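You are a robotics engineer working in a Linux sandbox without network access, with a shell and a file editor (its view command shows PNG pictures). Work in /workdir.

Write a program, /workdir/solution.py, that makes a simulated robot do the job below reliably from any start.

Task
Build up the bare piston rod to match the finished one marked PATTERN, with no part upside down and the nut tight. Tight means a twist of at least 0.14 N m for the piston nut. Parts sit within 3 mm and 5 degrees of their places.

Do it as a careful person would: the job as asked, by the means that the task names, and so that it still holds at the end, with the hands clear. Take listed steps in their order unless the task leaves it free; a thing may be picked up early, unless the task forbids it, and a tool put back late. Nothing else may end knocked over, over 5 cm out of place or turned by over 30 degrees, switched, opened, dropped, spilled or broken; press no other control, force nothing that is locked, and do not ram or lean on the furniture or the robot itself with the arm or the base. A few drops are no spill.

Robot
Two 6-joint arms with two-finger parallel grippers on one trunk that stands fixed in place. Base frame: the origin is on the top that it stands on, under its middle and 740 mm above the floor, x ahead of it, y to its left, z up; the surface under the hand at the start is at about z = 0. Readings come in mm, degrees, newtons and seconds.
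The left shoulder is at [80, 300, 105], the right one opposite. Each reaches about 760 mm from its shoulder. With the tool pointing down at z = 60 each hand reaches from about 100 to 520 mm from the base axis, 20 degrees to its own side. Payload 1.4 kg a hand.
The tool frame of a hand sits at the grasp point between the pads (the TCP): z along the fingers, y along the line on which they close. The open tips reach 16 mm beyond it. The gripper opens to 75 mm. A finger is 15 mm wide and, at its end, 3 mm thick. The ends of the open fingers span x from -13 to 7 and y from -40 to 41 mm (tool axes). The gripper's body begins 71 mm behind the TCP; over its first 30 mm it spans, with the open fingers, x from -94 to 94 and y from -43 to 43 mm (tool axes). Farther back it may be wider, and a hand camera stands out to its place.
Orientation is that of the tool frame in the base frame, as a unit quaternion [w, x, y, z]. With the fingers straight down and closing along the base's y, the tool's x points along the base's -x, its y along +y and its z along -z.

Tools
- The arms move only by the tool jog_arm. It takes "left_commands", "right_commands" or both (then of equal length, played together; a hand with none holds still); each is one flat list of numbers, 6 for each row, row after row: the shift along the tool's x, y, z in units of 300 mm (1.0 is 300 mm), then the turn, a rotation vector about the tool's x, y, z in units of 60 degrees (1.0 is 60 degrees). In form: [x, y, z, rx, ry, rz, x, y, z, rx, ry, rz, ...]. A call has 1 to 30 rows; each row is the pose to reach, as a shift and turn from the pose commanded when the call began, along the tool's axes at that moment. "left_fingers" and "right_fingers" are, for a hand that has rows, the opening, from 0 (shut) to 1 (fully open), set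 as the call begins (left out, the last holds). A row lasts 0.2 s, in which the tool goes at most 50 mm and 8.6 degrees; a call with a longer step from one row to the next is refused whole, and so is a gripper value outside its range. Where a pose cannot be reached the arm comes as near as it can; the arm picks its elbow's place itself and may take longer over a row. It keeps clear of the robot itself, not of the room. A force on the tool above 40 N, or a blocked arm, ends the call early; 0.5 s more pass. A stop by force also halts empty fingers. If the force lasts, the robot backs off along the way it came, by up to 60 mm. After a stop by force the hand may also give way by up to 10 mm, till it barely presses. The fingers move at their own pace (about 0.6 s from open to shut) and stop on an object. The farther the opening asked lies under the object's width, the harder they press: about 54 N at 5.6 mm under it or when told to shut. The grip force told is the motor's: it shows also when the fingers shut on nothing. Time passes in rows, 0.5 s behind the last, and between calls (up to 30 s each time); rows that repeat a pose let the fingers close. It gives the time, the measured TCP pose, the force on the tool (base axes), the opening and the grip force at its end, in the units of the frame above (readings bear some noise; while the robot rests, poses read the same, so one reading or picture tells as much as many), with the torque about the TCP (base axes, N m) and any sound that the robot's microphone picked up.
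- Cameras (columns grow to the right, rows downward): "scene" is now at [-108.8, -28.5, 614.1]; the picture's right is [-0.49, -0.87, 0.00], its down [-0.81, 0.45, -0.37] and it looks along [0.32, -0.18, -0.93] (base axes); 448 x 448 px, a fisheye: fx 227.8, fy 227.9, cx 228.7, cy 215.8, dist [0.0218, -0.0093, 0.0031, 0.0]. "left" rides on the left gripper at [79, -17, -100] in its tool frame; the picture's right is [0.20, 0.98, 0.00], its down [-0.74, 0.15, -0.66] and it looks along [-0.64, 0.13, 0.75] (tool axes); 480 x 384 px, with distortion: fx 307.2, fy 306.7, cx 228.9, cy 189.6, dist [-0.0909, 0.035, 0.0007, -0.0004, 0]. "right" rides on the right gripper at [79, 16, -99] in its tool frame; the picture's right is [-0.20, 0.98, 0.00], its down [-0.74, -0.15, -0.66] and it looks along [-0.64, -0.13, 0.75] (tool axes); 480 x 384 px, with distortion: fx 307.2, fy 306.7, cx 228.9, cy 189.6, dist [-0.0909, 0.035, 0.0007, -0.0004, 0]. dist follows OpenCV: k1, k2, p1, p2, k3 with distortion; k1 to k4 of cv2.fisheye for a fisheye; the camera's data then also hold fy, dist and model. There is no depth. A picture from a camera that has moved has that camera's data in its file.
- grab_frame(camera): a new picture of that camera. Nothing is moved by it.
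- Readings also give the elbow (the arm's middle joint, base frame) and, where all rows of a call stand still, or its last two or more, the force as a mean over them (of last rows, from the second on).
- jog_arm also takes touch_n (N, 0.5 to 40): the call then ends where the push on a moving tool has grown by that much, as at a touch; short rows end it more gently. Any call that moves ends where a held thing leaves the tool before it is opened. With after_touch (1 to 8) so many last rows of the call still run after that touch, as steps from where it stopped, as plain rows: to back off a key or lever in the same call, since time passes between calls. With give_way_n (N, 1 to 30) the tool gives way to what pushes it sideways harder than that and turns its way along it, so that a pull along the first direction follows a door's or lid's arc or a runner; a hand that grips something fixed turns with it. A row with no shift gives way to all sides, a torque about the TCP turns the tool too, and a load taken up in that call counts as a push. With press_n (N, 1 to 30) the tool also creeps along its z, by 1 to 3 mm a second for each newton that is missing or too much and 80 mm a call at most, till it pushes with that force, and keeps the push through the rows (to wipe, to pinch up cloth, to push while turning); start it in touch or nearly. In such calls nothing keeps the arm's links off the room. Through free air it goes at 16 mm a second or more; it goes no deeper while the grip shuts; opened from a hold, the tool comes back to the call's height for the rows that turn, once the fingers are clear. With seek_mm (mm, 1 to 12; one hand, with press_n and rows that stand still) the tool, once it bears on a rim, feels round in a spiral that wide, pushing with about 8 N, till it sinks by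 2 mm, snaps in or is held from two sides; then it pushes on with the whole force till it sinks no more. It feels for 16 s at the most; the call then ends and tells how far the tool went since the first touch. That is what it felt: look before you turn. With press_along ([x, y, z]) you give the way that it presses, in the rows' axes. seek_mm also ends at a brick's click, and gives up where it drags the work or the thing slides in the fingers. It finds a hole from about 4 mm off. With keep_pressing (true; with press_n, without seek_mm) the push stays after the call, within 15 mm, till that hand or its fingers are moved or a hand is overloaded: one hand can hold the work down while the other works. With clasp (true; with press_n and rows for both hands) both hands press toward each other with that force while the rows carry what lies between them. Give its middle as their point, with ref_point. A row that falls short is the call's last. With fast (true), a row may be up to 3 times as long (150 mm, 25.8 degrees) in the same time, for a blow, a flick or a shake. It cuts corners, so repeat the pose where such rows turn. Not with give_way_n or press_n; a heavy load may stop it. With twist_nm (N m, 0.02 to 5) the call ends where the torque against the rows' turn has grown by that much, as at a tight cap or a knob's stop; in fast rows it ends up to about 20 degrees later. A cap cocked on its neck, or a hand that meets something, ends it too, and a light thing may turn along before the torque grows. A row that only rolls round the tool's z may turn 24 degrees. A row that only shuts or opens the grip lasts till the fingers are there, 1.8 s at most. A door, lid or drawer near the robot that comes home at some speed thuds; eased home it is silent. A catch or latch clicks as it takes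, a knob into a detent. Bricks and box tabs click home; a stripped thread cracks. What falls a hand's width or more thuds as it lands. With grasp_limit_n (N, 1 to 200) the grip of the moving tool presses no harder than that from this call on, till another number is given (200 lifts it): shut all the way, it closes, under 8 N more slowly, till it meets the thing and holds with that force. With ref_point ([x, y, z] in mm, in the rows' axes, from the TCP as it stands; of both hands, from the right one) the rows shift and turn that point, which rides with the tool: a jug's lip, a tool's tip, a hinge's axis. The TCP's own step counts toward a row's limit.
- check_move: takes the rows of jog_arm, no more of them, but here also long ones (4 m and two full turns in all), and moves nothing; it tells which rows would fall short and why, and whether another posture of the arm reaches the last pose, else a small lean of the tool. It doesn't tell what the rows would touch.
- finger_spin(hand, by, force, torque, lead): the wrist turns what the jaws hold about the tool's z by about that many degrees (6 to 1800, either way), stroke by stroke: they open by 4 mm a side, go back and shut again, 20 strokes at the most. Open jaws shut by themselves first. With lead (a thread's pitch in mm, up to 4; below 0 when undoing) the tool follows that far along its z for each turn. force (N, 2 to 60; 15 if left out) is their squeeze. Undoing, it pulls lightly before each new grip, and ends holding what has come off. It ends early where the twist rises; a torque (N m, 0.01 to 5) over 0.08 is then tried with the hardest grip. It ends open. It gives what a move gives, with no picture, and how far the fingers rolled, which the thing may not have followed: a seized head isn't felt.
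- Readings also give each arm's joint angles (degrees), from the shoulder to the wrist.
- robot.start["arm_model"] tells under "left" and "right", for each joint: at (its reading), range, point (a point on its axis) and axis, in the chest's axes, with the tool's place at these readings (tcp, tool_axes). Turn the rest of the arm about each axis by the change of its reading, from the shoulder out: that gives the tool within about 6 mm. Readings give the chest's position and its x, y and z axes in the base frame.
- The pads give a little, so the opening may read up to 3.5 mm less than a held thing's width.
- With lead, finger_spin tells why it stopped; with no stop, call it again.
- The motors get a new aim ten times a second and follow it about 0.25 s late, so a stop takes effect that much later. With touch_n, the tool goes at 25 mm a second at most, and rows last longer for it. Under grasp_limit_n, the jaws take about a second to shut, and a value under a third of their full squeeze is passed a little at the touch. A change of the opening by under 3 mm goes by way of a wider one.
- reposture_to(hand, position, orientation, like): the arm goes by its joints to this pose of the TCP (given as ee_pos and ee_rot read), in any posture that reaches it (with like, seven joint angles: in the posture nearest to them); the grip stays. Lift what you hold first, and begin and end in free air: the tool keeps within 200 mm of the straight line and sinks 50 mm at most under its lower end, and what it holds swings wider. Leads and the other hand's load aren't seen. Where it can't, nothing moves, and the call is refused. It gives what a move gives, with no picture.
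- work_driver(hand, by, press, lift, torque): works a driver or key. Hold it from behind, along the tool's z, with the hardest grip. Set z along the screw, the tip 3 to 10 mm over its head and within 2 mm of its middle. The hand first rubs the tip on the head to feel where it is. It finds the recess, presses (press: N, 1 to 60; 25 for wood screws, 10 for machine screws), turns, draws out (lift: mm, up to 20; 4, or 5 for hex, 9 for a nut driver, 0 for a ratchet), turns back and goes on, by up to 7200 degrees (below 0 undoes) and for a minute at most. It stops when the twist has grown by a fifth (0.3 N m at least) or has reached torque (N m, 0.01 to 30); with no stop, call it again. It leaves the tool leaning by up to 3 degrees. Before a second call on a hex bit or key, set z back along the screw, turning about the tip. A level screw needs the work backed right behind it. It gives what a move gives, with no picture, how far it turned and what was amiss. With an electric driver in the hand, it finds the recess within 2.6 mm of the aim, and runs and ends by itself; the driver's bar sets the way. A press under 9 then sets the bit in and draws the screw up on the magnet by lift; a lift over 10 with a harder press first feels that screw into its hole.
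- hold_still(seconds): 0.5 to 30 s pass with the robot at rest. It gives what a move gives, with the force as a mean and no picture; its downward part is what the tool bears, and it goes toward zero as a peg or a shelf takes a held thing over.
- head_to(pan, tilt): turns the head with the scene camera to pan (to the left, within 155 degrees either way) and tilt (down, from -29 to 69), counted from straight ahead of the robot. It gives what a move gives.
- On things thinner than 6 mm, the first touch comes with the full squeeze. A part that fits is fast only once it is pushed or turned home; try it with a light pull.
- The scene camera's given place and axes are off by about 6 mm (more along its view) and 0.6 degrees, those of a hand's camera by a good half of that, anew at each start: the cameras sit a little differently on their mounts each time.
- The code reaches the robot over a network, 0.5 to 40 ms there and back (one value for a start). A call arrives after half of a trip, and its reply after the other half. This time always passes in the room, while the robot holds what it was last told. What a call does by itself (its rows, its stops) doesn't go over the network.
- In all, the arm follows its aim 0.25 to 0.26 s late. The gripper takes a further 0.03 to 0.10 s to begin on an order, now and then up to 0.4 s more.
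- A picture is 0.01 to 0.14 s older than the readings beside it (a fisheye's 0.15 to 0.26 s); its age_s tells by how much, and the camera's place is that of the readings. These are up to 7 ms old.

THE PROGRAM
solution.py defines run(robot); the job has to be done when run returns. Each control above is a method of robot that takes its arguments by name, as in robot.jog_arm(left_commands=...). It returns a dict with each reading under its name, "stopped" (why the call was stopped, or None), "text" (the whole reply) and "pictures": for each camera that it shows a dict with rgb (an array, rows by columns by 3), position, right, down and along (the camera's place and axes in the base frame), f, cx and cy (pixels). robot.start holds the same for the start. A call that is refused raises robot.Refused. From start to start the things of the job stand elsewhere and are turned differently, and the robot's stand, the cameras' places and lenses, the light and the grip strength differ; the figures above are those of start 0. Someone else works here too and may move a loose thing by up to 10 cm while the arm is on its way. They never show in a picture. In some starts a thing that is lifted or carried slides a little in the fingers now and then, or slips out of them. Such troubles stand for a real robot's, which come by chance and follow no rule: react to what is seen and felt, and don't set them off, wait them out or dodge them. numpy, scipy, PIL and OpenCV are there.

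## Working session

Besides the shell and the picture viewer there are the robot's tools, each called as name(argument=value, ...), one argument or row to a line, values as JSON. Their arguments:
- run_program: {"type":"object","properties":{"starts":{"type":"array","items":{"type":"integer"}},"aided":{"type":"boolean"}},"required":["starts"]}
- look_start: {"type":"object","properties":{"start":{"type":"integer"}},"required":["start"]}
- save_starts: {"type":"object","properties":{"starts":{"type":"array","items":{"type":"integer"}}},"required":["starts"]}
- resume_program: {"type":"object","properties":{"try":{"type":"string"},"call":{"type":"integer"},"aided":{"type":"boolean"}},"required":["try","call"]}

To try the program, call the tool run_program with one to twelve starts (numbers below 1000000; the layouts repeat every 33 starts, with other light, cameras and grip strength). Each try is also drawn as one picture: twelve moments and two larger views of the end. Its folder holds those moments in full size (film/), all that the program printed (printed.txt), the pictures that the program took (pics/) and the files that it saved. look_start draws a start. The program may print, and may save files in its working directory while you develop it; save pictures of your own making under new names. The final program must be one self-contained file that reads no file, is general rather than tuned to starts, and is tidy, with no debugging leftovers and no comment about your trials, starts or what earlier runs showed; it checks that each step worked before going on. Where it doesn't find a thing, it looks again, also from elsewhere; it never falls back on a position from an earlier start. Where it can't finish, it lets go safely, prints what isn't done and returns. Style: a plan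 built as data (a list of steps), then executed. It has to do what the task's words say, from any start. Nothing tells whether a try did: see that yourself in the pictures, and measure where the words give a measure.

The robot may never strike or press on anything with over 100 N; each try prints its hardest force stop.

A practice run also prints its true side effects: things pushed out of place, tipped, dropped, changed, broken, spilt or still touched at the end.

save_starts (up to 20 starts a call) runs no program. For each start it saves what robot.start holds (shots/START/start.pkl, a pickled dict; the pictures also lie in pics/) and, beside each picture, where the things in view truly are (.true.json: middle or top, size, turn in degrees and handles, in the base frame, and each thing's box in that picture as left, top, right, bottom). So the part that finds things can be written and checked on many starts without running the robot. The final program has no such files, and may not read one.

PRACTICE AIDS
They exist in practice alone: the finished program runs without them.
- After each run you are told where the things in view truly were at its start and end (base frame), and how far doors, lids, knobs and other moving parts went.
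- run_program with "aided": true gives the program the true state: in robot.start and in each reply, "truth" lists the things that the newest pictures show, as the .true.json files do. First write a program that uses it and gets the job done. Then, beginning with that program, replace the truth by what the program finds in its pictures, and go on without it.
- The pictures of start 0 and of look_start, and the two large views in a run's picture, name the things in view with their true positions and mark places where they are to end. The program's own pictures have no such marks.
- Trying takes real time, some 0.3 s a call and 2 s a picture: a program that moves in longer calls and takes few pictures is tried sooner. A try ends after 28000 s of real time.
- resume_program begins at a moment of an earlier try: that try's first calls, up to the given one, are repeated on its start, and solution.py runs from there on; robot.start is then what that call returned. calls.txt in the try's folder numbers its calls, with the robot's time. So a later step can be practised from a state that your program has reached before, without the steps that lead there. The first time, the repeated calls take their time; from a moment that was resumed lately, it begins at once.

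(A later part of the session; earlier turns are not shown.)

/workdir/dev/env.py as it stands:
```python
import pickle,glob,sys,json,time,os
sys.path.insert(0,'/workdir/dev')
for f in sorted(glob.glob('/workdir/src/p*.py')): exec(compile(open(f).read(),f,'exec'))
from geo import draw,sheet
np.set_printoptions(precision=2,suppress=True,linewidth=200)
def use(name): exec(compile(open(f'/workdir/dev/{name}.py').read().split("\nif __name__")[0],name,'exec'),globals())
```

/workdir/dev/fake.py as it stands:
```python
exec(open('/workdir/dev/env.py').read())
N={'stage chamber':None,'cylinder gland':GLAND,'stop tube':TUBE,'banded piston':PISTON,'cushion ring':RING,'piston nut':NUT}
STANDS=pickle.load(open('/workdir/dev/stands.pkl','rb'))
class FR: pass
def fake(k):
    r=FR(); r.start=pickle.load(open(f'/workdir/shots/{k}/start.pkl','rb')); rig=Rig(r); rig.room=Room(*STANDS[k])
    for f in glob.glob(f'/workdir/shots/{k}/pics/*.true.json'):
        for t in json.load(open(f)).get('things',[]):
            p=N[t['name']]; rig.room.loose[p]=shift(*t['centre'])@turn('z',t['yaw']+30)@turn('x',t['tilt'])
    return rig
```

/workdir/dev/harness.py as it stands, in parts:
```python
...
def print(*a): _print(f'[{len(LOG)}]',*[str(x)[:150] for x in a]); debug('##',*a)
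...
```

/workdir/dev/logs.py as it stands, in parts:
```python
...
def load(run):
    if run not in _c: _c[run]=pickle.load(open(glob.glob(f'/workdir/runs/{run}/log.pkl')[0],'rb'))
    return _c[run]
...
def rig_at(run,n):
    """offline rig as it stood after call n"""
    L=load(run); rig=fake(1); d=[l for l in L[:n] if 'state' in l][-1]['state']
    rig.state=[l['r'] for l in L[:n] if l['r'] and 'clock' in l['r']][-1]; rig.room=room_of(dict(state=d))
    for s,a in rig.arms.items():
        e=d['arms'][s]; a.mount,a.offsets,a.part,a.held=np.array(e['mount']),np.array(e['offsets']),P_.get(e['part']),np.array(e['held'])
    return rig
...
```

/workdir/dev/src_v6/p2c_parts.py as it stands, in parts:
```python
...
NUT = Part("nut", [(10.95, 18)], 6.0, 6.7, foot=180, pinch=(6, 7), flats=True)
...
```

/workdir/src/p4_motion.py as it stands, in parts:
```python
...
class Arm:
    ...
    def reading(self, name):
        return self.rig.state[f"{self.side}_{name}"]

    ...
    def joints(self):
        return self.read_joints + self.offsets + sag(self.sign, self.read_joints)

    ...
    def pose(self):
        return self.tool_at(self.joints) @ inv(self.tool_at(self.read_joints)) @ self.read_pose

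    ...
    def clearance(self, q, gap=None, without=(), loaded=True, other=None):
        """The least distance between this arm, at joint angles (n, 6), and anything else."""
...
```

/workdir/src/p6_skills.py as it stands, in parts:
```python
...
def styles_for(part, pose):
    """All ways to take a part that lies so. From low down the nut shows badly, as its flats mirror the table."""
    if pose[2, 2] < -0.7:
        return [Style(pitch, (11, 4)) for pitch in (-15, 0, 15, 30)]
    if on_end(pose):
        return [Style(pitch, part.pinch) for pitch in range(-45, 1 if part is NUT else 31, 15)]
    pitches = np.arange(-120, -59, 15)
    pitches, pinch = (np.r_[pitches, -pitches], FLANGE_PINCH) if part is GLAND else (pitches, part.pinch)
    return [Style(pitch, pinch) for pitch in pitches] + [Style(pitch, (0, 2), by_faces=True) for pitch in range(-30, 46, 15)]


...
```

run_program(
  starts=[48,34,36,39,41,43,46,49,51,54,58,63],
  aided=true,
)

```text
start 48: the program ran to its end; ended at 577 s after 368 calls; force stops 0; side effects: none; picture: runs/027_start48/film.png
truly, at the start (base frame, mm): cylinder gland middle [250.0, 69.0, 18.0], turned -94.0 degrees; stop tube middle [202.0, -85.0, 15.0], turned 7.0 degrees; banded piston middle [509.0, -159.0, 13.0], turned 37.0 degrees; cushion ring middle [353.0, -24.0, 6.0], turned -10.0 degrees; piston nut middle [249.0, -254.0, 9.0], turned -154.0 degrees
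truly, at the end (base frame, mm): cylinder gland middle [330.0, -125.0, 70.0], turned -177.0 degrees; stop tube middle [330.0, -125.0, 103.0], turned 9.0 degrees; banded piston middle [330.0, -125.0, 155.0], turned 53.0 degrees; cushion ring middle [330.0, -125.0, 174.0], turned -84.0 degrees; piston nut middle [330.0, -125.0, 199.0], turned 12.0 degrees
[112] put the stop tube on the rod: the right arm was stopped: stopped in row 10 (right hand): the held thing left the tool; the commanded pose is now the m
[132] put the stop tube on the rod: the right arm was stopped on its way: stopped in row 16 (right hand): the held thing left the tool; the commanded pose i
[232] put the piston on the rod: the piston has left the fingers
[283] put the cushion ring on the rod: the right arm was stopped on its way: stopped in row 10 (right hand): the held thing left the tool; the commanded pos
[368] mounted all
[368] calls 368 real 1023

start 34: the program ran to its end; ended at 592 s after 326 calls; force stops 0; side effects: none; picture: runs/027_start34/film.png
truly, at the start (base frame, mm): cylinder gland middle [379.0, 230.0, 18.0], turned -77.0 degrees; stop tube middle [380.0, -68.0, 15.0], turned 16.0 degrees; banded piston middle [155.0, -223.0, 13.0], turned -26.0 degrees; cushion ring middle [300.0, 234.0, 6.0], turned -172.0 degrees; piston nut middle [390.0, -137.0, 9.0], turned -91.0 degrees
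truly, at the end (base frame, mm): cylinder gland middle [330.0, 25.0, 70.0], turned -77.0 degrees; stop tube middle [330.0, 25.0, 103.0], turned 110.0 degrees; banded piston middle [330.0, 25.0, 155.0], turned 135.0 degrees; cushion ring middle [330.0, 25.0, 174.0], turned -16.0 degrees; piston nut middle [330.0, 25.0, 199.0], turned 132.0 degrees
[292] put the nut on the rod: the nut is not where it was
[326] mounted all
[326] calls 326 real 1034

start 36: the program ran to its end; ended at 681 s after 380 calls; force stops 0; side effects: none; picture: runs/027_start36/film.png
truly, at the start (base frame, mm): cylinder gland middle [297.0, 217.0, 18.0], turned -96.0 degrees; stop tube middle [189.0, -33.0, 15.0], turned 75.0 degrees; banded piston middle [323.0, -228.0, 13.0], turned -153.0 degrees; cushion ring middle [419.0, 327.0, 6.0], turned 142.0 degrees; piston nut middle [236.0, -302.0, 9.0], turned 3.0 degrees
truly, at the end (base frame, mm): cylinder gland middle [330.0, 25.0, 70.0], turned 44.0 degrees; stop tube middle [330.0, 26.0, 103.0], turned -124.0 degrees; banded piston middle [330.0, 25.0, 155.0], turned -118.0 degrees; cushion ring middle [330.0, 25.0, 174.0], turned -140.0 degrees; piston nut middle [330.0, 25.0, 199.0], turned 162.0 degrees
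[282] put the cushion ring on the rod: the left hand fell short by 7 mm
[380] mounted all
[380] calls 380 real 1198

start 39: the program ran to its end; ended at 1961 s after 709 calls; force stops 0; side effects: rod piston on the floor; picture: runs/027_start39/film.png
truly, at the start (base frame, mm): 
truly, at the end (base frame, mm): cylinder gland middle [286.0, 39.0, 70.0], turned -177.0 degrees; stop tube middle [286.0, 39.0, 103.0], turned -73.0 degrees; cushion ring middle [198.0, -112.0, 6.0], turned -14.0 degrees
[139] put the stop tube on the rod: the stop tube is not where it was
[193] lay: the left arm was stopped on its way: stopped in row 30 (left hand): the held thing left the tool; the commanded pose is now the measured one
[374] lay: not found: piston
[544] put the piston on the rod: not found: piston
[709] CRASH RuntimeError('real time limit') [('travel', 982), ('jog', 912), ('send', 918), ('call2', 1930)]
[709] calls 709 real 3005

start 41: the program ran to its end; ended at 477 s after 304 calls; force stops 1, the hardest at 43 N; side effects: none; picture: runs/027_start41/film.png
truly, at the start (base frame, mm): cylinder gland middle [233.0, 138.0, 18.0], turned -86.0 degrees; stop tube middle [432.0, -199.0, 15.0], turned 73.0 degrees; banded piston middle [462.0, -81.0, 13.0], turned -6.0 degrees; cushion ring middle [369.0, -138.0, 6.0], turned 98.0 degrees; piston nut middle [234.0, -143.0, 9.0], turned 52.0 degrees
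truly, at the end (base frame, mm): cylinder gland middle [380.0, -25.0, 70.0], turned -142.0 degrees; stop tube middle [380.0, -25.0, 103.0], turned 74.0 degrees; banded piston middle [380.0, -25.0, 155.0], turned -12.0 degrees; cushion ring middle [380.0, -25.0, 174.0], turned 92.0 degrees; piston nut middle [380.0, -25.0, 199.0], turned -175.0 degrees
[38] read the PATTERN: the nut is not seen in its place
[199] put the cushion ring on the rod: the right hand fell short by 5 mm
[261] put the nut on the rod: the left hand fell short by 10 mm
[272] put the nut on the rod: the fingers missed the nut
[304] mounted all
[304] calls 304 real 754

start 43: the program ran to its end; ended at 803 s after 436 calls; force stops 0; side effects: none; picture: runs/027_start43/film.png
truly, at the start (base frame, mm): cylinder gland middle [208.0, 236.0, 18.0], turned -91.0 degrees; stop tube middle [305.0, -202.0, 15.0], turned 8.0 degrees; banded piston middle [260.0, 156.0, 13.0], turned 109.0 degrees; cushion ring middle [342.0, 151.0, 6.0], turned 99.0 degrees; piston nut middle [258.0, -85.0, 9.0], turned -16.0 degrees
truly, at the end (base frame, mm): cylinder gland middle [280.0, 25.0, 70.0], turned 42.0 degrees; stop tube middle [280.0, 25.0, 103.0], turned -70.0 degrees; banded piston middle [280.0, 25.0, 155.0], turned -16.0 degrees; cushion ring middle [280.0, 25.0, 174.0], turned -148.0 degrees; piston nut middle [280.0, 25.0, 199.0], turned -168.0 degrees
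[78] put the gland on the rod: the left arm was stopped on its way: stopped in row 17 (left hand): the held thing left the tool; the commanded pose is now 
[129] put the gland on the rod: the right arm was stopped on its way: stopped in row 10 (right hand): the held thing left the tool; the commanded pose is no
[227] put the piston on the rod: the left arm was stopped: stopped in row 9 (left hand): the held thing left the tool; the commanded pose is now the measure
[283] lay: the left arm was stopped: stopped in row 5 (left hand): the held thing left the tool; the commanded pose is now the measured one
[359] lay: the right arm was stopped on its way: stopped in row 4 (right hand): the held thing left the tool; the commanded pose is now the measured one
[436] mounted all
[436] calls 436 real 1402

start 46: the program ran to its end; ended at 548 s after 309 calls; force stops 1, the hardest at 49 N; side effects: none; picture: runs/027_start46/film.png
truly, at the start (base frame, mm): cylinder gland middle [406.0, 90.0, 18.0], turned -97.0 degrees; stop tube middle [366.0, -281.0, 15.0], turned 149.0 degrees; banded piston middle [428.0, -137.0, 13.0], turned -52.0 degrees; cushion ring middle [207.0, -4.0, 6.0], turned 6.0 degrees; piston nut middle [344.0, 28.0, 9.0], turned -18.0 degrees
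truly, at the end (base frame, mm): cylinder gland middle [330.0, -75.0, 70.0], turned -99.0 degrees; stop tube middle [330.0, -75.0, 103.0], turned -38.0 degrees; banded piston middle [330.0, -75.0, 155.0], turned -178.0 degrees; cushion ring middle [330.0, -75.0, 174.0], turned 29.0 degrees; piston nut middle [330.0, -75.0, 199.0], turned -131.0 degrees
[283] put the nut on the rod: the right arm was stopped: stopped in row 8 (right hand): the force on the tool passed its limit at 49 N (the readings are fro
[309] mounted all
[309] calls 309 real 922

start 49: the program ran to its end; ended at 806 s after 518 calls; force stops 0; side effects: none; picture: runs/027_start49/film.png
truly, at the start (base frame, mm): 
truly, at the end (base frame, mm): 
[60] put the gland on the rod: the gland is not where it was
[64] put the gland on the rod: the gland is not where it was
[162] put the piston on the rod: the right arm was stopped: stopped in row 12 (right hand): the held thing left the tool; the commanded pose is now the meas
[241] put the cushion ring on the rod: the right arm was stopped on its way: stopped in row 29 (right hand): the held thing left the tool; the commanded pos
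[261] put the cushion ring on the rod: the right arm was stopped: stopped in row 7 (right hand): the held thing left the tool; the commanded pose is now the
[279] put the cushion ring on the rod: the cushion ring has left the fingers
[328] lay: the right arm finds no clear way
[334] lay: the right arm was stopped: stopped in row 8 (right hand): the held thing left the tool; the commanded pose is now the measured one
[374] put the nut on the rod: the right hand fell short by 7 mm
[379] put the nut on the rod: something is in the way of taking the nut
[385] put the nut on the rod: something is in the way of taking the nut
[397] put the nut on the rod: the fingers missed the nut
[415] put the nut on the rod: the nut is not where it was
[453] put the nut on the rod: the nut has left the fingers
[498] put the nut on the rod: the nut does not go onto the rod
[518] mounted all
[518] calls 518 real 1447

start 51: the program ran to its end; ended at 763 s after 412 calls; force stops 0; side effects: none; picture: runs/027_start51/film.png
truly, at the start (base frame, mm): cylinder gland middle [246.0, 2.0, 18.0], turned -92.0 degrees; stop tube middle [158.0, -523.0, 15.0], turned -110.0 degrees; banded piston middle [143.0, -128.0, 13.0], turned -169.0 degrees; cushion ring middle [360.0, -100.0, 6.0], turned -148.0 degrees
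truly, at the end (base frame, mm): cylinder gland middle [280.0, -175.0, 70.0], turned 105.0 degrees; stop tube middle [280.0, -175.0, 103.0], turned 7.0 degrees; banded piston middle [280.0, -175.0, 155.0], turned -15.0 degrees; cushion ring middle [280.0, -175.0, 174.0], turned 76.0 degrees; piston nut middle [280.0, -175.0, 199.0], turned 72.0 degrees
[331] lay: the nut is not where it was
[412] mounted all
[412] calls 412 real 1328

start 54: the program ran to its end; ended at 584 s after 354 calls; force stops 1, the hardest at 54 N; side effects: none; picture: runs/027_start54/film.png
truly, at the start (base frame, mm): cylinder gland middle [142.0, 9.0, 18.0], turned -123.0 degrees; stop tube middle [332.0, -28.0, 15.0], turned 56.0 degrees; banded piston middle [219.0, -473.0, 13.0], turned 18.0 degrees; cushion ring middle [343.0, -202.0, 6.0], turned -149.0 degrees
truly, at the end (base frame, mm): cylinder gland middle [280.0, -125.0, 70.0], turned 138.0 degrees; stop tube middle [280.0, -125.0, 103.0], turned 72.0 degrees; banded piston middle [280.0, -125.0, 155.0], turned 107.0 degrees; cushion ring middle [280.0, -125.0, 174.0], turned -7.0 degrees; piston nut middle [280.0, -125.0, 199.0], turned -42.0 degrees
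[46] put the gland on the rod: the right arm finds no clear way
[145] put the piston on the rod: the piston is not where it was
[310] put the nut on the rod: the right arm was stopped: stopped in row 7 (right hand): the force on the tool passed its limit at 54 N (the readings are fro
[320] put the nut on the rod: the fingers missed the nut
[354] mounted all
[354] calls 354 real 1029

start 58: the program ran to its end; ended at 677 s after 409 calls; force stops 0; side effects: none; picture: runs/027_start58/film.png
truly, at the start (base frame, mm): cylinder gland middle [149.0, 82.0, 18.0], turned -102.0 degrees; stop tube middle [383.0, -59.0, 15.0], turned 6.0 degrees; banded piston middle [148.0, -37.0, 13.0], turned -83.0 degrees; cushion ring middle [316.0, 236.0, 6.0], turned 143.0 degrees; piston nut middle [234.0, -165.0, 9.0], turned -51.0 degrees
truly, at the end (base frame, mm): cylinder gland middle [280.0, -25.0, 70.0], turned -13.0 degrees; stop tube middle [280.0, -25.0, 103.0], turned -147.0 degrees; banded piston middle [280.0, -25.0, 155.0], turned -97.0 degrees; cushion ring middle [280.0, -25.0, 174.0], turned 146.0 degrees; piston nut middle [280.0, -25.0, 199.0], turned 146.0 degrees
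[57] put the gland on the rod: the gland is not where it was
[61] put the gland on the rod: the gland is not where it was
[198] put the piston on the rod: the right arm was stopped on its way: stopped in row 30 (right hand): the held thing left the tool; the commanded pose is n
[256] lay: the left arm was stopped: stopped in row 1 (left hand): the held thing left the tool; the commanded pose is now the measured one
[392] put the nut on the rod: the nut does not go onto the rod
[409] mounted all
[409] calls 409 real 1178

start 63: the program ran to its end; ended at 483 s after 317 calls; force stops 0; side effects: none; picture: runs/027_start63/film.png
truly, at the start (base frame, mm): cylinder gland middle [96.0, 120.0, 18.0], turned -62.0 degrees; stop tube middle [405.0, -28.0, 15.0], turned 122.0 degrees; banded piston middle [217.0, -297.0, 13.0], turned -94.0 degrees; cushion ring middle [243.0, 101.0, 6.0], turned 164.0 degrees; piston nut middle [136.0, 28.0, 9.0], turned -98.0 degrees
truly, at the end (base frame, mm): cylinder gland middle [230.0, -25.0, 70.0], turned -151.0 degrees; stop tube middle [230.0, -25.0, 103.0], turned 129.0 degrees; banded piston middle [230.0, -25.0, 155.0], turned 100.0 degrees; cushion ring middle [230.0, -25.0, 174.0], turned 151.0 degrees; piston nut middle [230.0, -25.0, 199.0], turned -102.0 degrees
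[197] put the cushion ring on the rod: the left hand fell short by 6 mm
[240] lay: the nut has left the fingers
[317] mounted all
[317] calls 317 real 820
```

```bash
cd /workdir; for k in 41 46 54 49 36 63; do echo "=== $k"; grep -h "\] pick\|laid\|seen again\|##\|set down\|no place" runs/027_start$k/debug.txt | sed 's/Style(pitch=//; s/by_faces=//; s/pinch=//; s/np.int64//' | cut -c1-220 | awk '/laid/{p=1} p'; done
```

```text
=== 41
[187] laid cushion ring False [ -7.9 -66.1   6. ] [('cushi', 371.0, -92.0, 6.0, 0)]
[192] pick cushion ring right 0.91 -45, (5, 10), False, tips=1.5, margin=0.5) roll 0.0 [379.9 -82.    5.9] [ 0. -0.  1.]
[197]    seen again 0.85 [ 0.1  0.3 -0.4] [-0.5, -0.1, -0.2]
[199] ## put the cushion ring on the rod: the right hand fell short by 5 mm
[200] pick cushion ring right 8.79 -35, (5, 10), False, tips=1.5, margin=3.0) roll 0.0 [382.1 -82.2   6.3] [-0. -0.  1.]
[206]    seen again 0.88 [-0.1  0.3  0.3] [0.5, 0.6, -1.3]
[209]    seen again 0.87 [ 0.   0.3 -0.7] [-3.6, -0.4, 0.5]
[229] pick nut right 8.66 -35, (6, 7), False, tips=1.5, margin=3.0) roll 0.0 [ 242.3 -138.7    4.7] [-0. -0.  1.]
[234]    seen again 0.68 [ 0.3  0.6 -0.3] [-0.1, 1.2, 0.7]
[237]    seen again 0.68 [-0.3  1.6  0.8] [0.7, 0.4, -0.2]
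[248] laid nut False [  5.6 -65.8   9. ] [('nut', 386.0, -90.0, 9.0, 0)]
[253] pick nut left 4.59 -15, (6, 7), False, tips=12, margin=0.5) roll 0.0 [394.6 -79.4   8.6] [ 0. -0.  1.]
[261] ## put the nut on the rod: the left hand fell short by 10 mm
[262] pick nut right 14.31 -45, (6, 7), False, tips=12, margin=0.5) roll 0.0 [397.5 -76.7  10.5] [0. 0. 1.]
[269]    seen again 0.58 [ 0.4 -0.6 -1.7] [-1.0, 0.0, 0.4]
[271]    seen again 0.68 [-0.1  0.2 -0.9] [-0.3, -0.1, 0.4]
[272] ## put the nut on the rod: the fingers missed the nut
[280] pick nut right 8.54 -35, (6, 7), False, tips=1.5, margin=3.0) roll 0.0 [391.5 -92.    8.3] [0. 0. 1.]
[285]    seen again 0.76 [ 0.4  0.4 -0.8] [0.8, 0.4, 0.6]
[287]    seen again 0.83 [-0.1 -0.2 -1.2] [-0.7, 0.2, 0.9]
[304] ## mounted all
[304] ## calls 304 real 754
=== 46
[158] laid piston False [-64.6  22.7  13. ] [('pisto', 267.0, -55.0, 13.0, 0)]
[165] pick piston left 12.79 -45, (7, 2), False, tips=12, margin=0.5) roll 0.0 [271.1 -49.4  10.9] [-0.  0.  1.]
[173]    seen again 0.89 [-0.8 -0.8  0.6] [-0.2, 0.6, 0.6]
[178]    seen again 0.88 [-0.2 -0.5 -0.2] [-0.1, -0.1, 5.1]
[203] pick cushion ring right 18.85 15, (5, 10), False, tips=1.5, margin=0.5) roll 0.0 [210.    0.6   6.5] [ 0. -0.  1.]
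[208]    seen again 0.81 [ 0.3 -0.1  0.4] [0.0, 0.5, -0.3]
[210]    seen again 0.78 [-0.4  0.5 -0.1] [0.3, -0.2, 0.6]
[213] set down cushion ring [ 281.4 -315.5    7.4] [np.float64(112.7), np.float64(112.7), np.float64(112.7), np.float64(112.7), np.float64(112.7), np.float64(112.7), np.float64(112.7), np.float64(112.6)]
[220] pick cushion ring right 12.74 -35, (5, 10), False, tips=1.5, margin=3.0) roll 0.0 [ 281.4 -315.5    7.4] [0. 0. 1.]
[226]    seen again 0.79 [0.4 0.5 1. ] [-0.5, -0.3, 0.2]
[229]    seen again 0.83 [ 0.3 -0.6 -1. ] [-0.3, -0.5, 0.3]
[249] pick nut left 6.17 -35, (6, 7), False, tips=1.5, margin=3.0) roll 0.0 [353.9  38.8   4.4] [ 0. -0.  1.]
[257]    seen again 0.53 [ 0.3 -0.8 -0.8] [1.5, -0.4, 0.1]
[262]    seen again 0.65 [ 0.1  0.7 -0.7] [-1.3, 0.9, -0.4]
[274] laid nut False [-54.1  -3.5   9. ] [('nut', 278.0, -76.0, 9.0, 0)]
[279] pick nut right 7.44 -15, (6, 7), False, tips=12, margin=0.5) roll 0.0 [281.4 -71.1   7.7] [-0.  0.  1.]
[283] ## put the nut on the rod: the right arm was stopped: stopped in row 8 (right hand): the force on the tool passed its limit at 49 N (the readings are from after the stop); the commanded pose is now the measured one
[285] pick nut right 12.63 -45, (6, 7), False, tips=12, margin=0.5) roll 0.0 [281.5 -71.5   7.6] [-0.  0.  1.]
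[290]    seen again 0.81 [ 0.   0.6 -1. ] [0.4, -0.4, 1.1]
[292]    seen again 0.84 [-0.2  0.3 -0.2] [0.1, -1.9, 1.4]
[309] ## mounted all
[309] ## calls 309 real 922
=== 54
[198] laid cushion ring False [-58.   38.4   6. ] [('cushi', 223.0, -84.0, 6.0, 0)]
[204] pick cushion ring left 12.15 -15, (5, 10), False, tips=1.5, margin=0.5) roll 0.0 [226.9 -87.3   6.7] [0. 0. 1.]
[210]    seen again 0.7 [1.4 0.4 2.4] [-1.2, -0.5, 0.4]
[216]    seen again 0.77 [0.6 0.  1. ] [0.1, -1.0, -1.0]
[219] set down cushion ring [223.1 130.   11.6] [np.float64(112.3), np.float64(103.5), np.float64(112.3), np.float64(112.3), np.float64(103.5), np.float64(103.5), np.float64(103.5), np.float64(112.3)]
[226] pick cushion ring right 12.27 -35, (5, 10), False, tips=1.5, margin=3.0) roll 0.0 [223.1 130.   11.6] [-0.  0.  1.]
[234]    seen again 0.81 [-0.1 -0.6  0.8] [-0.1, -1.2, 0.7]
[240]    seen again 0.9 [-0.4  0.2  1. ] [1.9, 2.5, -1.3]
[264] pick nut right 18.3 0, (6, 7), False, tips=1.5, margin=3.0) roll 0.0 [ 168.3 -107.5    9.2] [ 0. -0.  1.]
[270]    seen again 0.44 [-1.5 -2.3  3.3] [0.7, -0.3, -1.0]
[273]    seen again 0.37 [ 1.4  2.1 -3. ] [0.0, 1.6, -1.2]
[276] set down nut [ 411.6 -312.9    8.8] [np.float64(110.5), np.float64(109.2), np.float64(112.1), np.float64(102.6), np.float64(112.1), np.float64(112.1), np.float64(112.1), np.float64(111.1)]
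[283] pick nut right 12.11 -35, (6, 7), False, tips=1.5, margin=3.0) roll 0.0 [ 411.6 -312.9    8.8] [0. 0. 1.]
[289]    seen again 0.58 [-0.   0.2 -0. ] [-1.3, -0.6, 0.2]
[292]    seen again 0.73 [ 0.1 -0.  -0.6] [-1.5, -1.5, 0.2]
[302] laid nut False [-19.7 -62.9   9. ] [('nut', 262.0, -186.0, 9.0, 0)]
[307] pick nut right 7.12 -15, (6, 7), False, tips=12, margin=0.5) roll 0.0 [ 261.3 -189.8    9. ] [-0.  0.  1.]
[310] ## put the nut on the rod: the right arm was stopped: stopped in row 7 (right hand): the force on the tool passed its limit at 54 N (the readings are from after the stop); the commanded pose is now the measured one
[312] pick nut right 13.24 -45, (6, 7), False, tips=12, margin=0.5) roll 0.0 [ 260.6 -189.5    9.1] [ 0. -0.  1.]
[317]    seen again 0.6 [-0.   0.5  0.8] [0.2, -0.4, 1.7]
[319]    seen again 0.58 [ 0.4 -0.2 -0.6] [-0.3, 0.9, 0.6]
[320] ## put the nut on the rod: the fingers missed the nut
[328] pick nut right 10.78 -35, (6, 7), False, tips=1.5, margin=3.0) roll 0.0 [ 261.6 -201.9    8.8] [-0. -0.  1.]
[333]    seen again 0.68 [-0.6  0.6 -0.8] [0.8, -0.7, -0.1]
[336]    seen again 0.76 [ 0.3 -0.6 -0.7] [0.8, -0.4, -1.6]
[354] ## mounted all
[354] ## calls 354 real 1029
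=== 49
[362] laid nut False [-51.6 -58.3   9. ] [('nut', 179.0, -135.0, 9.0, 0)]
[367] pick nut right 0.89 -45, (6, 7), False, tips=1.5, margin=0.5) roll 0.0 [ 187.  -130.6    5.9] [ 0. -0.  1.]
[373]    seen again 0.63 [ 0.8 -0.5 -1.1] [2.2, 0.7, -0.1]
[374] ## put the nut on the rod: the right hand fell short by 7 mm
[375] pick nut left 4.33 0, (6, 7), False, tips=1.5, margin=3.0) roll 0.0 [ 187.  -129.3    8.9] [0. 0. 1.]
[379] ## put the nut on the rod: something is in the way of taking the nut
[380] pick nut right 5.7 -35, (6, 7), False, tips=1.5, margin=3.0) roll 0.0 [ 196.1 -128.7   17.2] [0. 0. 1.]
[385] ## put the nut on the rod: something is in the way of taking the nut
[387] pick nut right 12.69 -45, (6, 7), False, tips=12, margin=0.5) roll 0.0 [ 192.7 -127.9    9. ] [0. 0. 1.]
[393]    seen again 0.64 [ 0.2 -0.  -1.6] [1.0, 0.0, 0.0]
[396]    seen again 0.72 [-0.6  0.9 -1. ] [-1.5, -0.6, 0.4]
[397] ## put the nut on the rod: the fingers missed the nut
[405] pick nut left 3.1 0, (6, 7), False, tips=1.5, margin=3.0) roll 0.0 [ 187.9 -125.9    6. ] [-0. -0.  1.]
[412]    seen again 0.3 [ 0.4  0.4 -0.6] [-0.4, -1.1, 0.7]
[415]    seen again 0.29 [ 1.1 -0.4  0.6] [0.2, -1.9, 0.2]
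[415] ## put the nut on the rod: the nut is not where it was
[417] pick nut left 3.79 0, (6, 7), False, tips=1.5, margin=3.0) roll 0.0 [ 186.3 -127.3    8.3] [-0.  0.  1.]
[425]    seen again 0.56 [-0.   0.1  0.2] [-0.1, 2.0, -0.2]
[430]    seen again 0.32 [ 0.7 -0.5  0.3] [-0.6, 0.8, -0.7]
[433] set down nut [195.  118.8   9.6] [np.float64(110.7), np.float64(110.7), np.float64(110.7), np.float64(110.7), np.float64(110.7), np.float64(111.1), np.float64(110.7), np.float64(110.7)]
[440] pick nut right 11.1 -35, (6, 7), False, tips=1.5, margin=3.0) roll 0.0 [195.  118.8   9.6] [-0. -0.  1.]
[446]    seen again 0.69 [ 0.5 -0.2  0.2] [0.6, 1.8, -0.3]
[450]    seen again 0.8 [-0.5  0.1  0.2] [1.6, 1.6, 1.3]
[453] ## put the nut on the rod: the nut has left the fingers
[469] pick nut left 17.85 -64, (6, 7), False, tips=1.5, margin=3.0) roll -0.0 [184.5 104.4  13.8] [0.5 0.9 0. ]
[475]    seen again 0.52 [ 0.3 -0.4 -0.1] [0.9, -0.1, 0.5]
[481]    seen again 0.57 [-0.6 -0.5  0.4] [-2.1, 1.1, -0.4]
[498] ## put the nut on the rod: the nut does not go onto the rod
[518] ## mounted all
[518] ## calls 518 real 1447
=== 36
[237] laid piston False [ 53.4 -73.9  13. ] [('pisto', 384.0, -47.0, 13.0, 0)]
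[242] pick piston right 13.18 -45, (7, 2), False, tips=12, margin=0.5) roll 0.0 [392.3 -46.5  10.6] [0. 0. 1.]
[247]    seen again 0.84 [ 0.8  0.  -0.4] [0.2, -0.2, 0.4]
[251]    seen again 0.9 [ 0.7 -0.7  0.4] [1.3, 0.3, -1.1]
[274] pick cushion ring left 0.93 -45, (5, 10), False, tips=1.5, margin=0.5) roll 0.0 [427.5 330.7   5. ] [ 0. -0.  1.]
[280]    seen again 0.96 [ 0.8  0.3 -0.6] [-1.0, 0.8, 1.1]
[282] ## put the cushion ring on the rod: the left hand fell short by 7 mm
[283] pick cushion ring left 12.77 -35, (5, 10), False, tips=1.5, margin=3.0) roll 0.0 [426.3 328.2   4.9] [ 0. -0.  1.]
[289]    seen again 0.89 [ 0.2  1.9 -0.6] [-0.3, 0.0, -1.3]
[292]    seen again 0.93 [-0.1 -0.4 -0.5] [0.2, 0.4, 0.4]
[313] pick nut right 9.84 -35, (6, 7), False, tips=1.5, margin=3.0) roll 0.0 [ 240.6 -303.1    9.1] [0. 0. 1.]
[319]    seen again 0.55 [ 0.5  0.7 -0.2] [0.8, 0.0, 1.2]
[324]    seen again 0.57 [ 0.3 -0.3 -0.2] [-1.2, -0.8, 0.5]
[327] no place to lay
[327] set down nut [ 241.3 -140.1    8.7] [np.float64(109.9), np.float64(110.0), np.float64(110.0), np.float64(109.9), np.float64(111.4), np.float64(109.9), np.float64(109.9), np.float64(109.9)]
[333] pick nut right 18.6 -15, (6, 7), False, tips=12, margin=0.5) roll 0.0 [ 241.3 -140.1    8.7] [-0.  0.  1.]
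[339]    seen again 0.52 [1.1 0.3 0.7] [-0.7, -0.1, 1.3]
[343]    seen again 0.56 [ 0.3 -0.3 -0.4] [-0.2, -0.3, -0.8]
[346] set down nut [390.6 -88.7   9.5] [np.float64(109.9), np.float64(109.9), np.float64(109.9), np.float64(112.0), np.float64(112.5), np.float64(110.0), np.float64(110.0), np.float64(109.9)]
[352] pick nut left 12.61 -35, (6, 7), False, tips=1.5, margin=3.0) roll 0.0 [390.6 -88.7   9.5] [ 0. -0.  1.]
[359]    seen again 0.81 [-0.9  0.   0.2] [0.3, -0.1, 0.9]
[362]    seen again 0.83 [1.2 0.  0.6] [1.6, -3.2, 1.1]
[380] ## mounted all
[380] ## calls 380 real 1198
=== 63
[150] laid piston False [65.   9.2 13. ] [('pisto', 296.0, -14.0, 13.0, 0)]
[155] pick piston left 11.96 -45, (7, 2), False, tips=12, margin=0.5) roll 0.0 [302.9  -9.2  12.1] [-0. -0.  1.]
[161]    seen again 0.84 [ 0.6 -0.7 -0.1] [-1.6, 1.1, 0.3]
[167]    seen again 0.84 [-0.1  0.4 -0.3] [0.4, 0.5, 0.0]
[191] pick cushion ring left 0.92 -45, (5, 10), False, tips=1.5, margin=0.5) roll 0.0 [242.3 105.2   4.9] [ 0. -0.  1.]
[196]    seen again 0.73 [-0.  -0.8 -0.7] [-0.1, 0.3, -0.3]
[197] ## put the cushion ring on the rod: the left hand fell short by 6 mm
[198] pick cushion ring left 13.23 -35, (5, 10), False, tips=1.5, margin=3.0) roll 0.0 [243.  107.5   6. ] [0. 0. 1.]
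[205]    seen again 0.77 [ 0.5 -0.2 -0.6] [-0.4, -0.3, 0.7]
[207]    seen again 0.74 [ 0.3  0.3 -0.6] [-0.8, -0.6, 0.4]
[228] pick nut left 13.06 -35, (6, 7), False, tips=1.5, margin=3.0) roll 0.0 [137.4  33.2   8.6] [ 0. -0.  1.]
[233]    seen again 0.51 [-1.1 -1.   0.8] [-0.1, 0.0, -0.3]
[235]    seen again 0.69 [ 0.6 -0.2 -1.2] [0.5, 0.5, 1.9]
[238] no place to lay
[238] set down nut [362.7 -69.    8. ] [np.float64(113.1), np.float64(113.1), np.float64(113.1), np.float64(115.0), np.float64(113.1), np.float64(113.0), np.float64(113.0), np.float64(113.1)]
[240] ## lay: the nut has left the fingers
[246] pick nut right 14.09 -35, (6, 7), False, tips=1.5, margin=3.0) roll 0.0 [325.4 -34.3   7.7] [0. 0. 1.]
[251]    seen again 0.8 [ 1.  -0.9 -2.3] [0.8, 0.1, 1.1]
[257]    seen again 0.84 [-0.9  0.1 -1.3] [-1.3, -0.5, 0.2]
[260] no place to lay
[260] set down nut [ 278.  -268.1    3.4] [np.float64(115.0), np.float64(114.3), np.float64(114.8), np.float64(113.8), np.float64(114.2), np.float64(114.5), np.float64(114.7), np.float64(114.8)]
[268] pick nut right 18.67 -15, (6, 7), False, tips=1.5, margin=0.5) roll 0.0 [ 278.  -268.1    3.4] [0. 0. 1.]
[274]    seen again 0.58 [0.  0.2 1.1] [-0.4, -0.1, 0.0]
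[278]    seen again 0.35 [-0.  1. -2.] [-1.7, -1.5, 0.2]
[281] set down nut [ 360.6 -180.3    7.2] [np.float64(115.0), np.float64(114.4), np.float64(114.2), np.float64(114.3), np.float64(115.0), np.float64(113.8), np.float64(114.1), np.float64(114.1)]
[288] pick nut right 14.31 -35, (6, 7), False, tips=1.5, margin=3.0) roll 0.0 [ 360.6 -180.3    7.2] [0. 0. 1.]
[294]    seen again 0.72 [-0.5  0.9 -3.1] [1.1, 0.2, 0.5]
[299]    seen again 0.81 [-0.7  1.  -1.7] [0.6, -1.4, -1.4]
[317] ## mounted all
[317] ## calls 317 real 820
```

```bash
cd /workdir; for f in runs/027_*/debug.txt; do awk -v f=$(echo $f | cut -d/ -f2) '/\] pick /{ if(l) print f,l,"=> ?"; l=""; if($0~/margin=0.5/) l=$0; next} l && /##/ {print f,l,"=>",substr($0,1,90); l=""} l && /in hand/ {print f,l,"=> HELD"; l=""}' $f; done | sed 's/Style(pitch=//; s/by_faces=//; s/pinch=//; s/np.int64//; s/margin=0.5) roll//' | awk '{$2="";$3="";print}' | cut -c1-190 | sort -k2,2 -k4,4
```

```text
027_start36   cushion ring left 0.93 -45, (5, 10), False, tips=1.5, 0.0 [427.5 330.7 5. ] [ 0. -0. 1.] => [282] ## put the cushion ring on the rod: the left hand fell short by 7 mm
027_start51   cushion ring left 18.09 30, (5, 10), False, tips=1.5, 0.0 [ 362.9 -102.5 5.4] [ 0. -0. 1.] => HELD
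027_start54   cushion ring left 12.15 -15, (5, 10), False, tips=1.5, 0.0 [226.9 -87.3 6.7] [0. 0. 1.] => HELD
027_start63   cushion ring left 0.92 -45, (5, 10), False, tips=1.5, 0.0 [242.3 105.2 4.9] [ 0. -0. 1.] => [197] ## put the cushion ring on the rod: the left hand fell short by 6 mm
027_start34   cushion ring right 4.87 -15, (5, 10), False, tips=1.5, 0.0 [279.4 9. 6.6] [0. 0. 1.] => HELD
027_start41   cushion ring right 0.91 -45, (5, 10), False, tips=1.5, 0.0 [379.9 -82. 5.9] [ 0. -0. 1.] => [199] ## put the cushion ring on the rod: the right hand fell short by 5 mm
027_start46   cushion ring right 18.85 15, (5, 10), False, tips=1.5, 0.0 [210. 0.6 6.5] [ 0. -0. 1.] => HELD
027_start48   cushion ring right 17.6 0, (5, 10), False, tips=1.5, 0.0 [351.5 -24.4 6. ] [ 0. -0. 1.] => HELD
027_start49   cushion ring right 18.69 -15, (5, 10), False, tips=1.5, 0.0 [ 402.2 -305.1 7.3] [0. 0. 1.] => HELD
027_start58   cushion ring right 8.6 -30, (5, 10), False, tips=1.5, 0.0 [ 237.5 -103.5 5.6] [-0. 0. 1.] => HELD
027_start51   gland left 16.98 0, (11, 4), False, tips=12, 0.0 [326. 47.1 14.9] [-0. 0. -1.] => HELD
027_start54   gland right 17.77 -15, (11, 4), False, tips=12, 0.0 [147.1 7.8 20.1] [-0. 0. -1.] => [46] ## put the gland on the rod: the right arm finds no clear way
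027_start39   gland left 18.44 0, (11, 4), False, tips=12, 0.0 [151.7 152.7 17.6] [-0. 0. -1.] => HELD
027_start36   gland left 18.56 -15, (11, 4), False, tips=12, 0.0 [304.5 220.8 18.7] [-0. 0. -1.] => HELD
027_start49   gland left 18.72 -15, (11, 4), False, tips=12, 0.0 [190.7 30.9 19.8] [ 0. 0. -1.] => [60] ## put the gland on the rod: the gland is not where it was
027_start43   gland right 18.73 30, (11, 4), False, tips=12, 0.0 [203.5 236. 19.5] [-0. 0. -1.] => HELD
027_start46   gland left 18.78 15, (11, 4), False, tips=12, 0.0 [408.7 93.2 17.9] [-0. 0. -1.] => HELD
027_start58   gland left 18.8 15, (11, 4), False, tips=12, 0.0 [150.9 74.7 20.2] [-0. 0. -1.] => [57] ## put the gland on the rod: the gland is not where it was
027_start48   gland right 18.81 15, (11, 4), False, tips=12, 0.0 [244.8 71.5 18.8] [-0. 0. -1.] => HELD
027_start63   gland left 18.81 0, (11, 4), False, tips=12, 0.0 [ 95.3 122.8 19.3] [-0. 0. -1.] => HELD
027_start34   gland left 18.82 0, (11, 4), False, tips=12, 0.0 [369.7 243.6 15.8] [-0. 0. -1.] => HELD
027_start41   gland left 18.85 15, (11, 4), False, tips=12, 0.0 [234.5 144. 17.9] [-0. -0. -1.] => HELD
027_start49   nut right 0.89 -45, (6, 7), False, tips=1.5, 0.0 [ 187. -130.6 5.9] [ 0. -0. 1.] => [374] ## put the nut on the rod: the right hand fell short by 7 mm
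027_start46   nut right 12.63 -45, (6, 7), False, tips=12, 0.0 [281.5 -71.5 7.6] [-0. 0. 1.] => HELD
027_start49   nut right 12.69 -45, (6, 7), False, tips=12, 0.0 [ 192.7 -127.9 9. ] [0. 0. 1.] => [397] ## put the nut on the rod: the fingers missed the nut
027_start34   nut right 12.9 -45, (6, 7), False, tips=12, 0.0 [279.8 36.1 9. ] [0. 0. 1.] => HELD
027_start58   nut right 13.01 -15, (6, 7), False, tips=12, 0.0 [222.7 -89. 7.5] [-0. 0. 1.] => HELD
027_start54   nut right 13.24 -45, (6, 7), False, tips=12, 0.0 [ 260.6 -189.5 9.1] [ 0. -0. 1.] => [320] ## put the nut on the rod: the fingers missed the nut
027_start41   nut right 14.31 -45, (6, 7), False, tips=12, 0.0 [397.5 -76.7 10.5] [0. 0. 1.] => [272] ## put the nut on the rod: the fingers missed the nut
027_start36   nut right 18.6 -15, (6, 7), False, tips=12, 0.0 [ 241.3 -140.1 8.7] [-0. 0. 1.] => HELD
027_start63   nut right 18.67 -15, (6, 7), False, tips=1.5, 0.0 [ 278. -268.1 3.4] [0. 0. 1.] => HELD
027_start43   nut left 18.81 45, (0, 2), True, tips=12, 0.0 [ 329.5 -138.5 10. ] [-0.2 -1. -0. ] => HELD
027_start41   nut left 4.59 -15, (6, 7), False, tips=12, 0.0 [394.6 -79.4 8.6] [ 0. -0. 1.] => [261] ## put the nut on the rod: the left hand fell short by 10 mm
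027_start54   nut right 7.12 -15, (6, 7), False, tips=12, 0.0 [ 261.3 -189.8 9. ] [-0. 0. 1.] => [310] ## put the nut on the rod: the right arm was stopped: stopped in row 7 (right hand):
027_start46   nut right 7.44 -15, (6, 7), False, tips=12, 0.0 [281.4 -71.1 7.7] [-0. 0. 1.] => [283] ## put the nut on the rod: the right arm was stopped: stopped in row 8 (right hand):
027_start48   nut right 7.89 -30, (6, 7), False, tips=1.5, 0.0 [ 304.5 -186.9 5.9] [ 0. -0. 1.] => HELD
027_start51   nut right 9.4 0, (6, 7), False, tips=1.5, 0.0 [ 337.8 -144.7 7.4] [ 0. -0. 1.] => HELD
027_start48   piston right 10.19 0, (7, 2), False, tips=12, 0.0 [ 302. -195.7 9.6] [-0. 0. 1.] => HELD
027_start63   piston left 11.96 -45, (7, 2), False, tips=12, 0.0 [302.9 -9.2 12.1] [-0. -0. 1.] => HELD
027_start34   piston left 12.77 -45, (7, 2), False, tips=12, 0.0 [ 164.1 -217.9 10.7] [0. 0. 1.] => HELD
027_start46   piston left 12.79 -45, (7, 2), False, tips=12, 0.0 [271.1 -49.4 10.9] [-0. 0. 1.] => HELD
027_start36   piston right 13.18 -45, (7, 2), False, tips=12, 0.0 [392.3 -46.5 10.6] [0. 0. 1.] => HELD
027_start51   piston right 13.64 -45, (7, 2), False, tips=12, 0.0 [ 227.6 -243.7 10.2] [-0. 0. 1.] => HELD
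027_start41   piston right 13.73 -30, (7, 2), False, tips=12, 0.0 [472.2 -69.3 9.5] [0. 0. 1.] => HELD
027_start49   piston right 18.64 -15, (7, 2), False, tips=12, 0.0 [371.3 -70. 8. ] [-0. 0. 1.] => [162] ## put the piston on the rod: the right arm was stopped: stopped in row 12 (right ha
027_start54   piston right 18.76 30, (7, 2), False, tips=12, 0.0 [ 211.4 -480.6 11.7] [-0. -0. 1.] => [145] ## put the piston on the rod: the piston is not where it was
027_start43   piston left 18.85 15, (7, 2), False, tips=12, 0.0 [254.3 155.5 12.5] [0. 0. 1.] => [227] ## put the piston on the rod: the left arm was stopped: stopped in row 9 (left hand)
027_start58   piston right 8.34 -45, (7, 2), False, tips=12, 0.0 [149.1 -44. 13.1] [-0. 0. 1.] => HELD
027_start34   stop tube right 12.7 -30, (6.5, 2), False, tips=12, 0.0 [272.5 31.3 15. ] [-0. -0. 1.] => HELD
027_start36   stop tube right 18.82 15, (6.5, 2), False, tips=12, 0.0 [193.3 -32.1 14.7] [0. 0. 1.] => HELD
027_start39   stop tube right 18.77 15, (6.5, 2), False, tips=12, 0.0 [327. -79.5 15.1] [0. 0. 1.] => HELD
027_start41   stop tube right 18.35 -30, (6.5, 2), False, tips=12, 0.0 [ 446.5 -193.8 10. ] [-0. 0. 1.] => HELD
027_start43   stop tube right 13.81 -45, (6.5, 2), False, tips=12, 0.0 [ 293.4 -209.4 14.3] [0. 0. 1.] => HELD
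027_start46   stop tube right 18.79 -30, (6.5, 2), False, tips=12, 0.0 [ 370.2 -278.8 13.6] [0. 0. 1.] => HELD
027_start48   stop tube right 18.85 -15, (6.5, 2), False, tips=12, 0.0 [198.9 -84.3 15.1] [ 0. -0. 1.] => [112] ## put the stop tube on the rod: the right arm was stopped: stopped in row 10 
027_start49   stop tube right 13.22 -45, (6.5, 2), False, tips=12, 0.0 [ 391.6 -185.6 14. ] [-0. 0. 1.] => HELD
027_start51   stop tube right 17.52 15, (6.5, 2), False, tips=12, 0.0 [ 159. -528.7 15.3] [ 0. -0. 1.] => HELD
027_start54   stop tube right 13.65 -45, (6.5, 2), False, tips=12, 0.0 [335.6 -32.9 14.5] [ 0. -0. 1.] => HELD
027_start63   stop tube right 18.84 -30, (6.5, 2), False, tips=12, 0.0 [410.2 -22.2 11.6] [0. 0. 1.] => HELD
```

```bash
cd /workdir; cat dev/logs.py; cat > dev/t71.py <<'E'
exec(open('/workdir/dev/env.py').read()); use('logs')
for run,i in (('027_start46',283),('027_start54',310),('027_start41',261)):
    L=load(run); j=max(k for k in range(i) if L[k]['control']=='grab' and 'state' in L[k])
    rig=rig_at(L,j) if rig_at.__code__.co_argcount==2 else None
    side=L[j]['cam']; arm=rig.arms[side]
    for k in range(j,i):
        rig.state=L[k]['r']
        print(run,k,L[k]['control'],'gap',arm.gap,'z',arm.pose[2,3].round(),'clear now/40:',[arm.clearance(arm.joints[None],g,('table',NUT))[0].round(1) for g in (arm.gap,40)],arm.reading('force'))
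E
python dev/t71.py
```

```text
exec(open('/workdir/dev/fake.py').read())
P_={p.name:p for p in PARTS}
_c={}
def load(run):
    if run not in _c: _c[run]=pickle.load(open(glob.glob(f'/workdir/runs/{run}/log.pkl')[0],'rb'))
    return _c[run]
def vw(l):
    v=View(l['pic'],l['tool']@l['mount']); hand=Shape(1)
    for body in [FINGER_HULL*[1,s,1]+[0,s*l['gap']/2,0] for s in(-1,1)]+[RACK_HULL]: v.cover(body,l['tool'],7); hand.hull(body)
    v.screens.append((hand,l['tool'])); return v
def room_of(l):
    d=l['state']; r=Room(np.array(d['stand']),np.array(d['pattern'])); r.loose={P_[n]:np.array(T) for n,T in d['loose'].items()}; r.seated=[P_[n] for n in d['seated']]; return r
def crop(v,items,c,half=60,scale=4,label=''):
    c=np.clip(np.round(c).astype(int),half,v.size-half); im=draw(v,items,scale,(c[0]-half,c[1]-half,c[0]+half,c[1]+half)).copy(); cv2.putText(im,label,(3,14),0,.5,(255,0,0)); return im
def px(v,shape,pose,screens=()):
    p=outline_in(v,shape,pose,screens)[1]; return p[v.frames(p)]
def truth(l,part): 
    t=[t for t in l['r'].get('truth',[]) if N[t['name']] is part]; return t[0] if t else None
def rig_at(run,n):
    """offline rig as it stood after call n"""
    L=load(run); rig=fake(1); d=[l for l in L[:n] if 'state' in l][-1]['state']
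    rig.state=[l['r'] for l in L[:n] if l['r'] and 'clock' in l['r']][-1]; rig.room=room_of(dict(state=d))
    for s,a in rig.arms.items():
        e=d['arms'][s]; a.mount,a.offsets,a.part,a.held=np.array(e['mount']),np.array(e['offsets']),P_.get(e['part']),np.array(e['held'])
    return rig
def debug(*a): print(*a)Traceback (most recent call last):
  File "/workdir/dev/t71.py", line 4, in <module>
    rig=rig_at(L,j) if rig_at.__code__.co_argcount==2 else None
        ~~~~~~^^^^^
  File "logs", line 21, in rig_at
  File "logs", line 5, in load
    side=L[j]['cam']; arm=rig.arms[side]
       ^^^^^^^^^^^^^
TypeError: unhashable type: 'list'
```

```bash
cd /workdir; sed -i 's/rig=rig_at(L,j) if.*/rig=rig_at(run,j+1)/' dev/t71.py; python dev/t71.py
```

```text
Traceback (most recent call last):
  File "/workdir/dev/t71.py", line 8, in <module>
    print(run,k,L[k]['control'],'gap',arm.gap,'z',arm.pose[2,3].round(),'clear now/40:',[arm.clearance(arm.joints[None],g,('table',NUT))[0].round(1) for g in (arm.gap,40)],arm.reading('force'))
                                      ^^^^^^^
  File "/workdir/src/p4_motion.py", line 96, in gap
    return self.reading("finger_gap")
           ~~~~~~~~~~~~^^^^^^^^^^^^^^
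  File "/workdir/src/p4_motion.py", line 88, in reading
    return self.rig.state[f"{self.side}_{name}"]
           ~~~~~~~~~~~~~~^^^^^^^^^^^^^^^^^^^^^^^
KeyError: 'right_finger_gap'
```

```bash
cd /workdir; sed -i "s/        rig.state=L\[k\]\['r'\]/        if L[k]['control']=='grab': continue\n        rig.state=L[k]['r']/" dev/t71.py; python dev/t71.py
```

```text
027_start46 282 jog_arm gap 75.0 z 80.0 clear now/40: [np.float64(-1.4), np.float64(1.4)] [-1.3, -0.1, 5.7]
027_start54 309 jog_arm gap 74.9 z 81.0 clear now/40: [np.float64(-0.8), np.float64(13.1)] [-1.2, -2.2, 3.0]
027_start41 257 jog_arm gap 74.5 z 55.0 clear now/40: [np.float64(-5.5), np.float64(8.7)] [-1.6, -7.2, 7.1]
027_start41 258 jog_arm gap 74.3 z 54.0 clear now/40: [np.float64(-6.9), np.float64(7.2)] [0.0, -10.9, 9.8]
027_start41 259 jog_arm gap 74.1 z 53.0 clear now/40: [np.float64(-6.9), np.float64(7.3)] [-2.9, -7.2, 7.7]
027_start41 260 jog_arm gap 73.6 z 53.0 clear now/40: [np.float64(-7.6), np.float64(6.2)] [-0.2, -13.4, 8.6]
```

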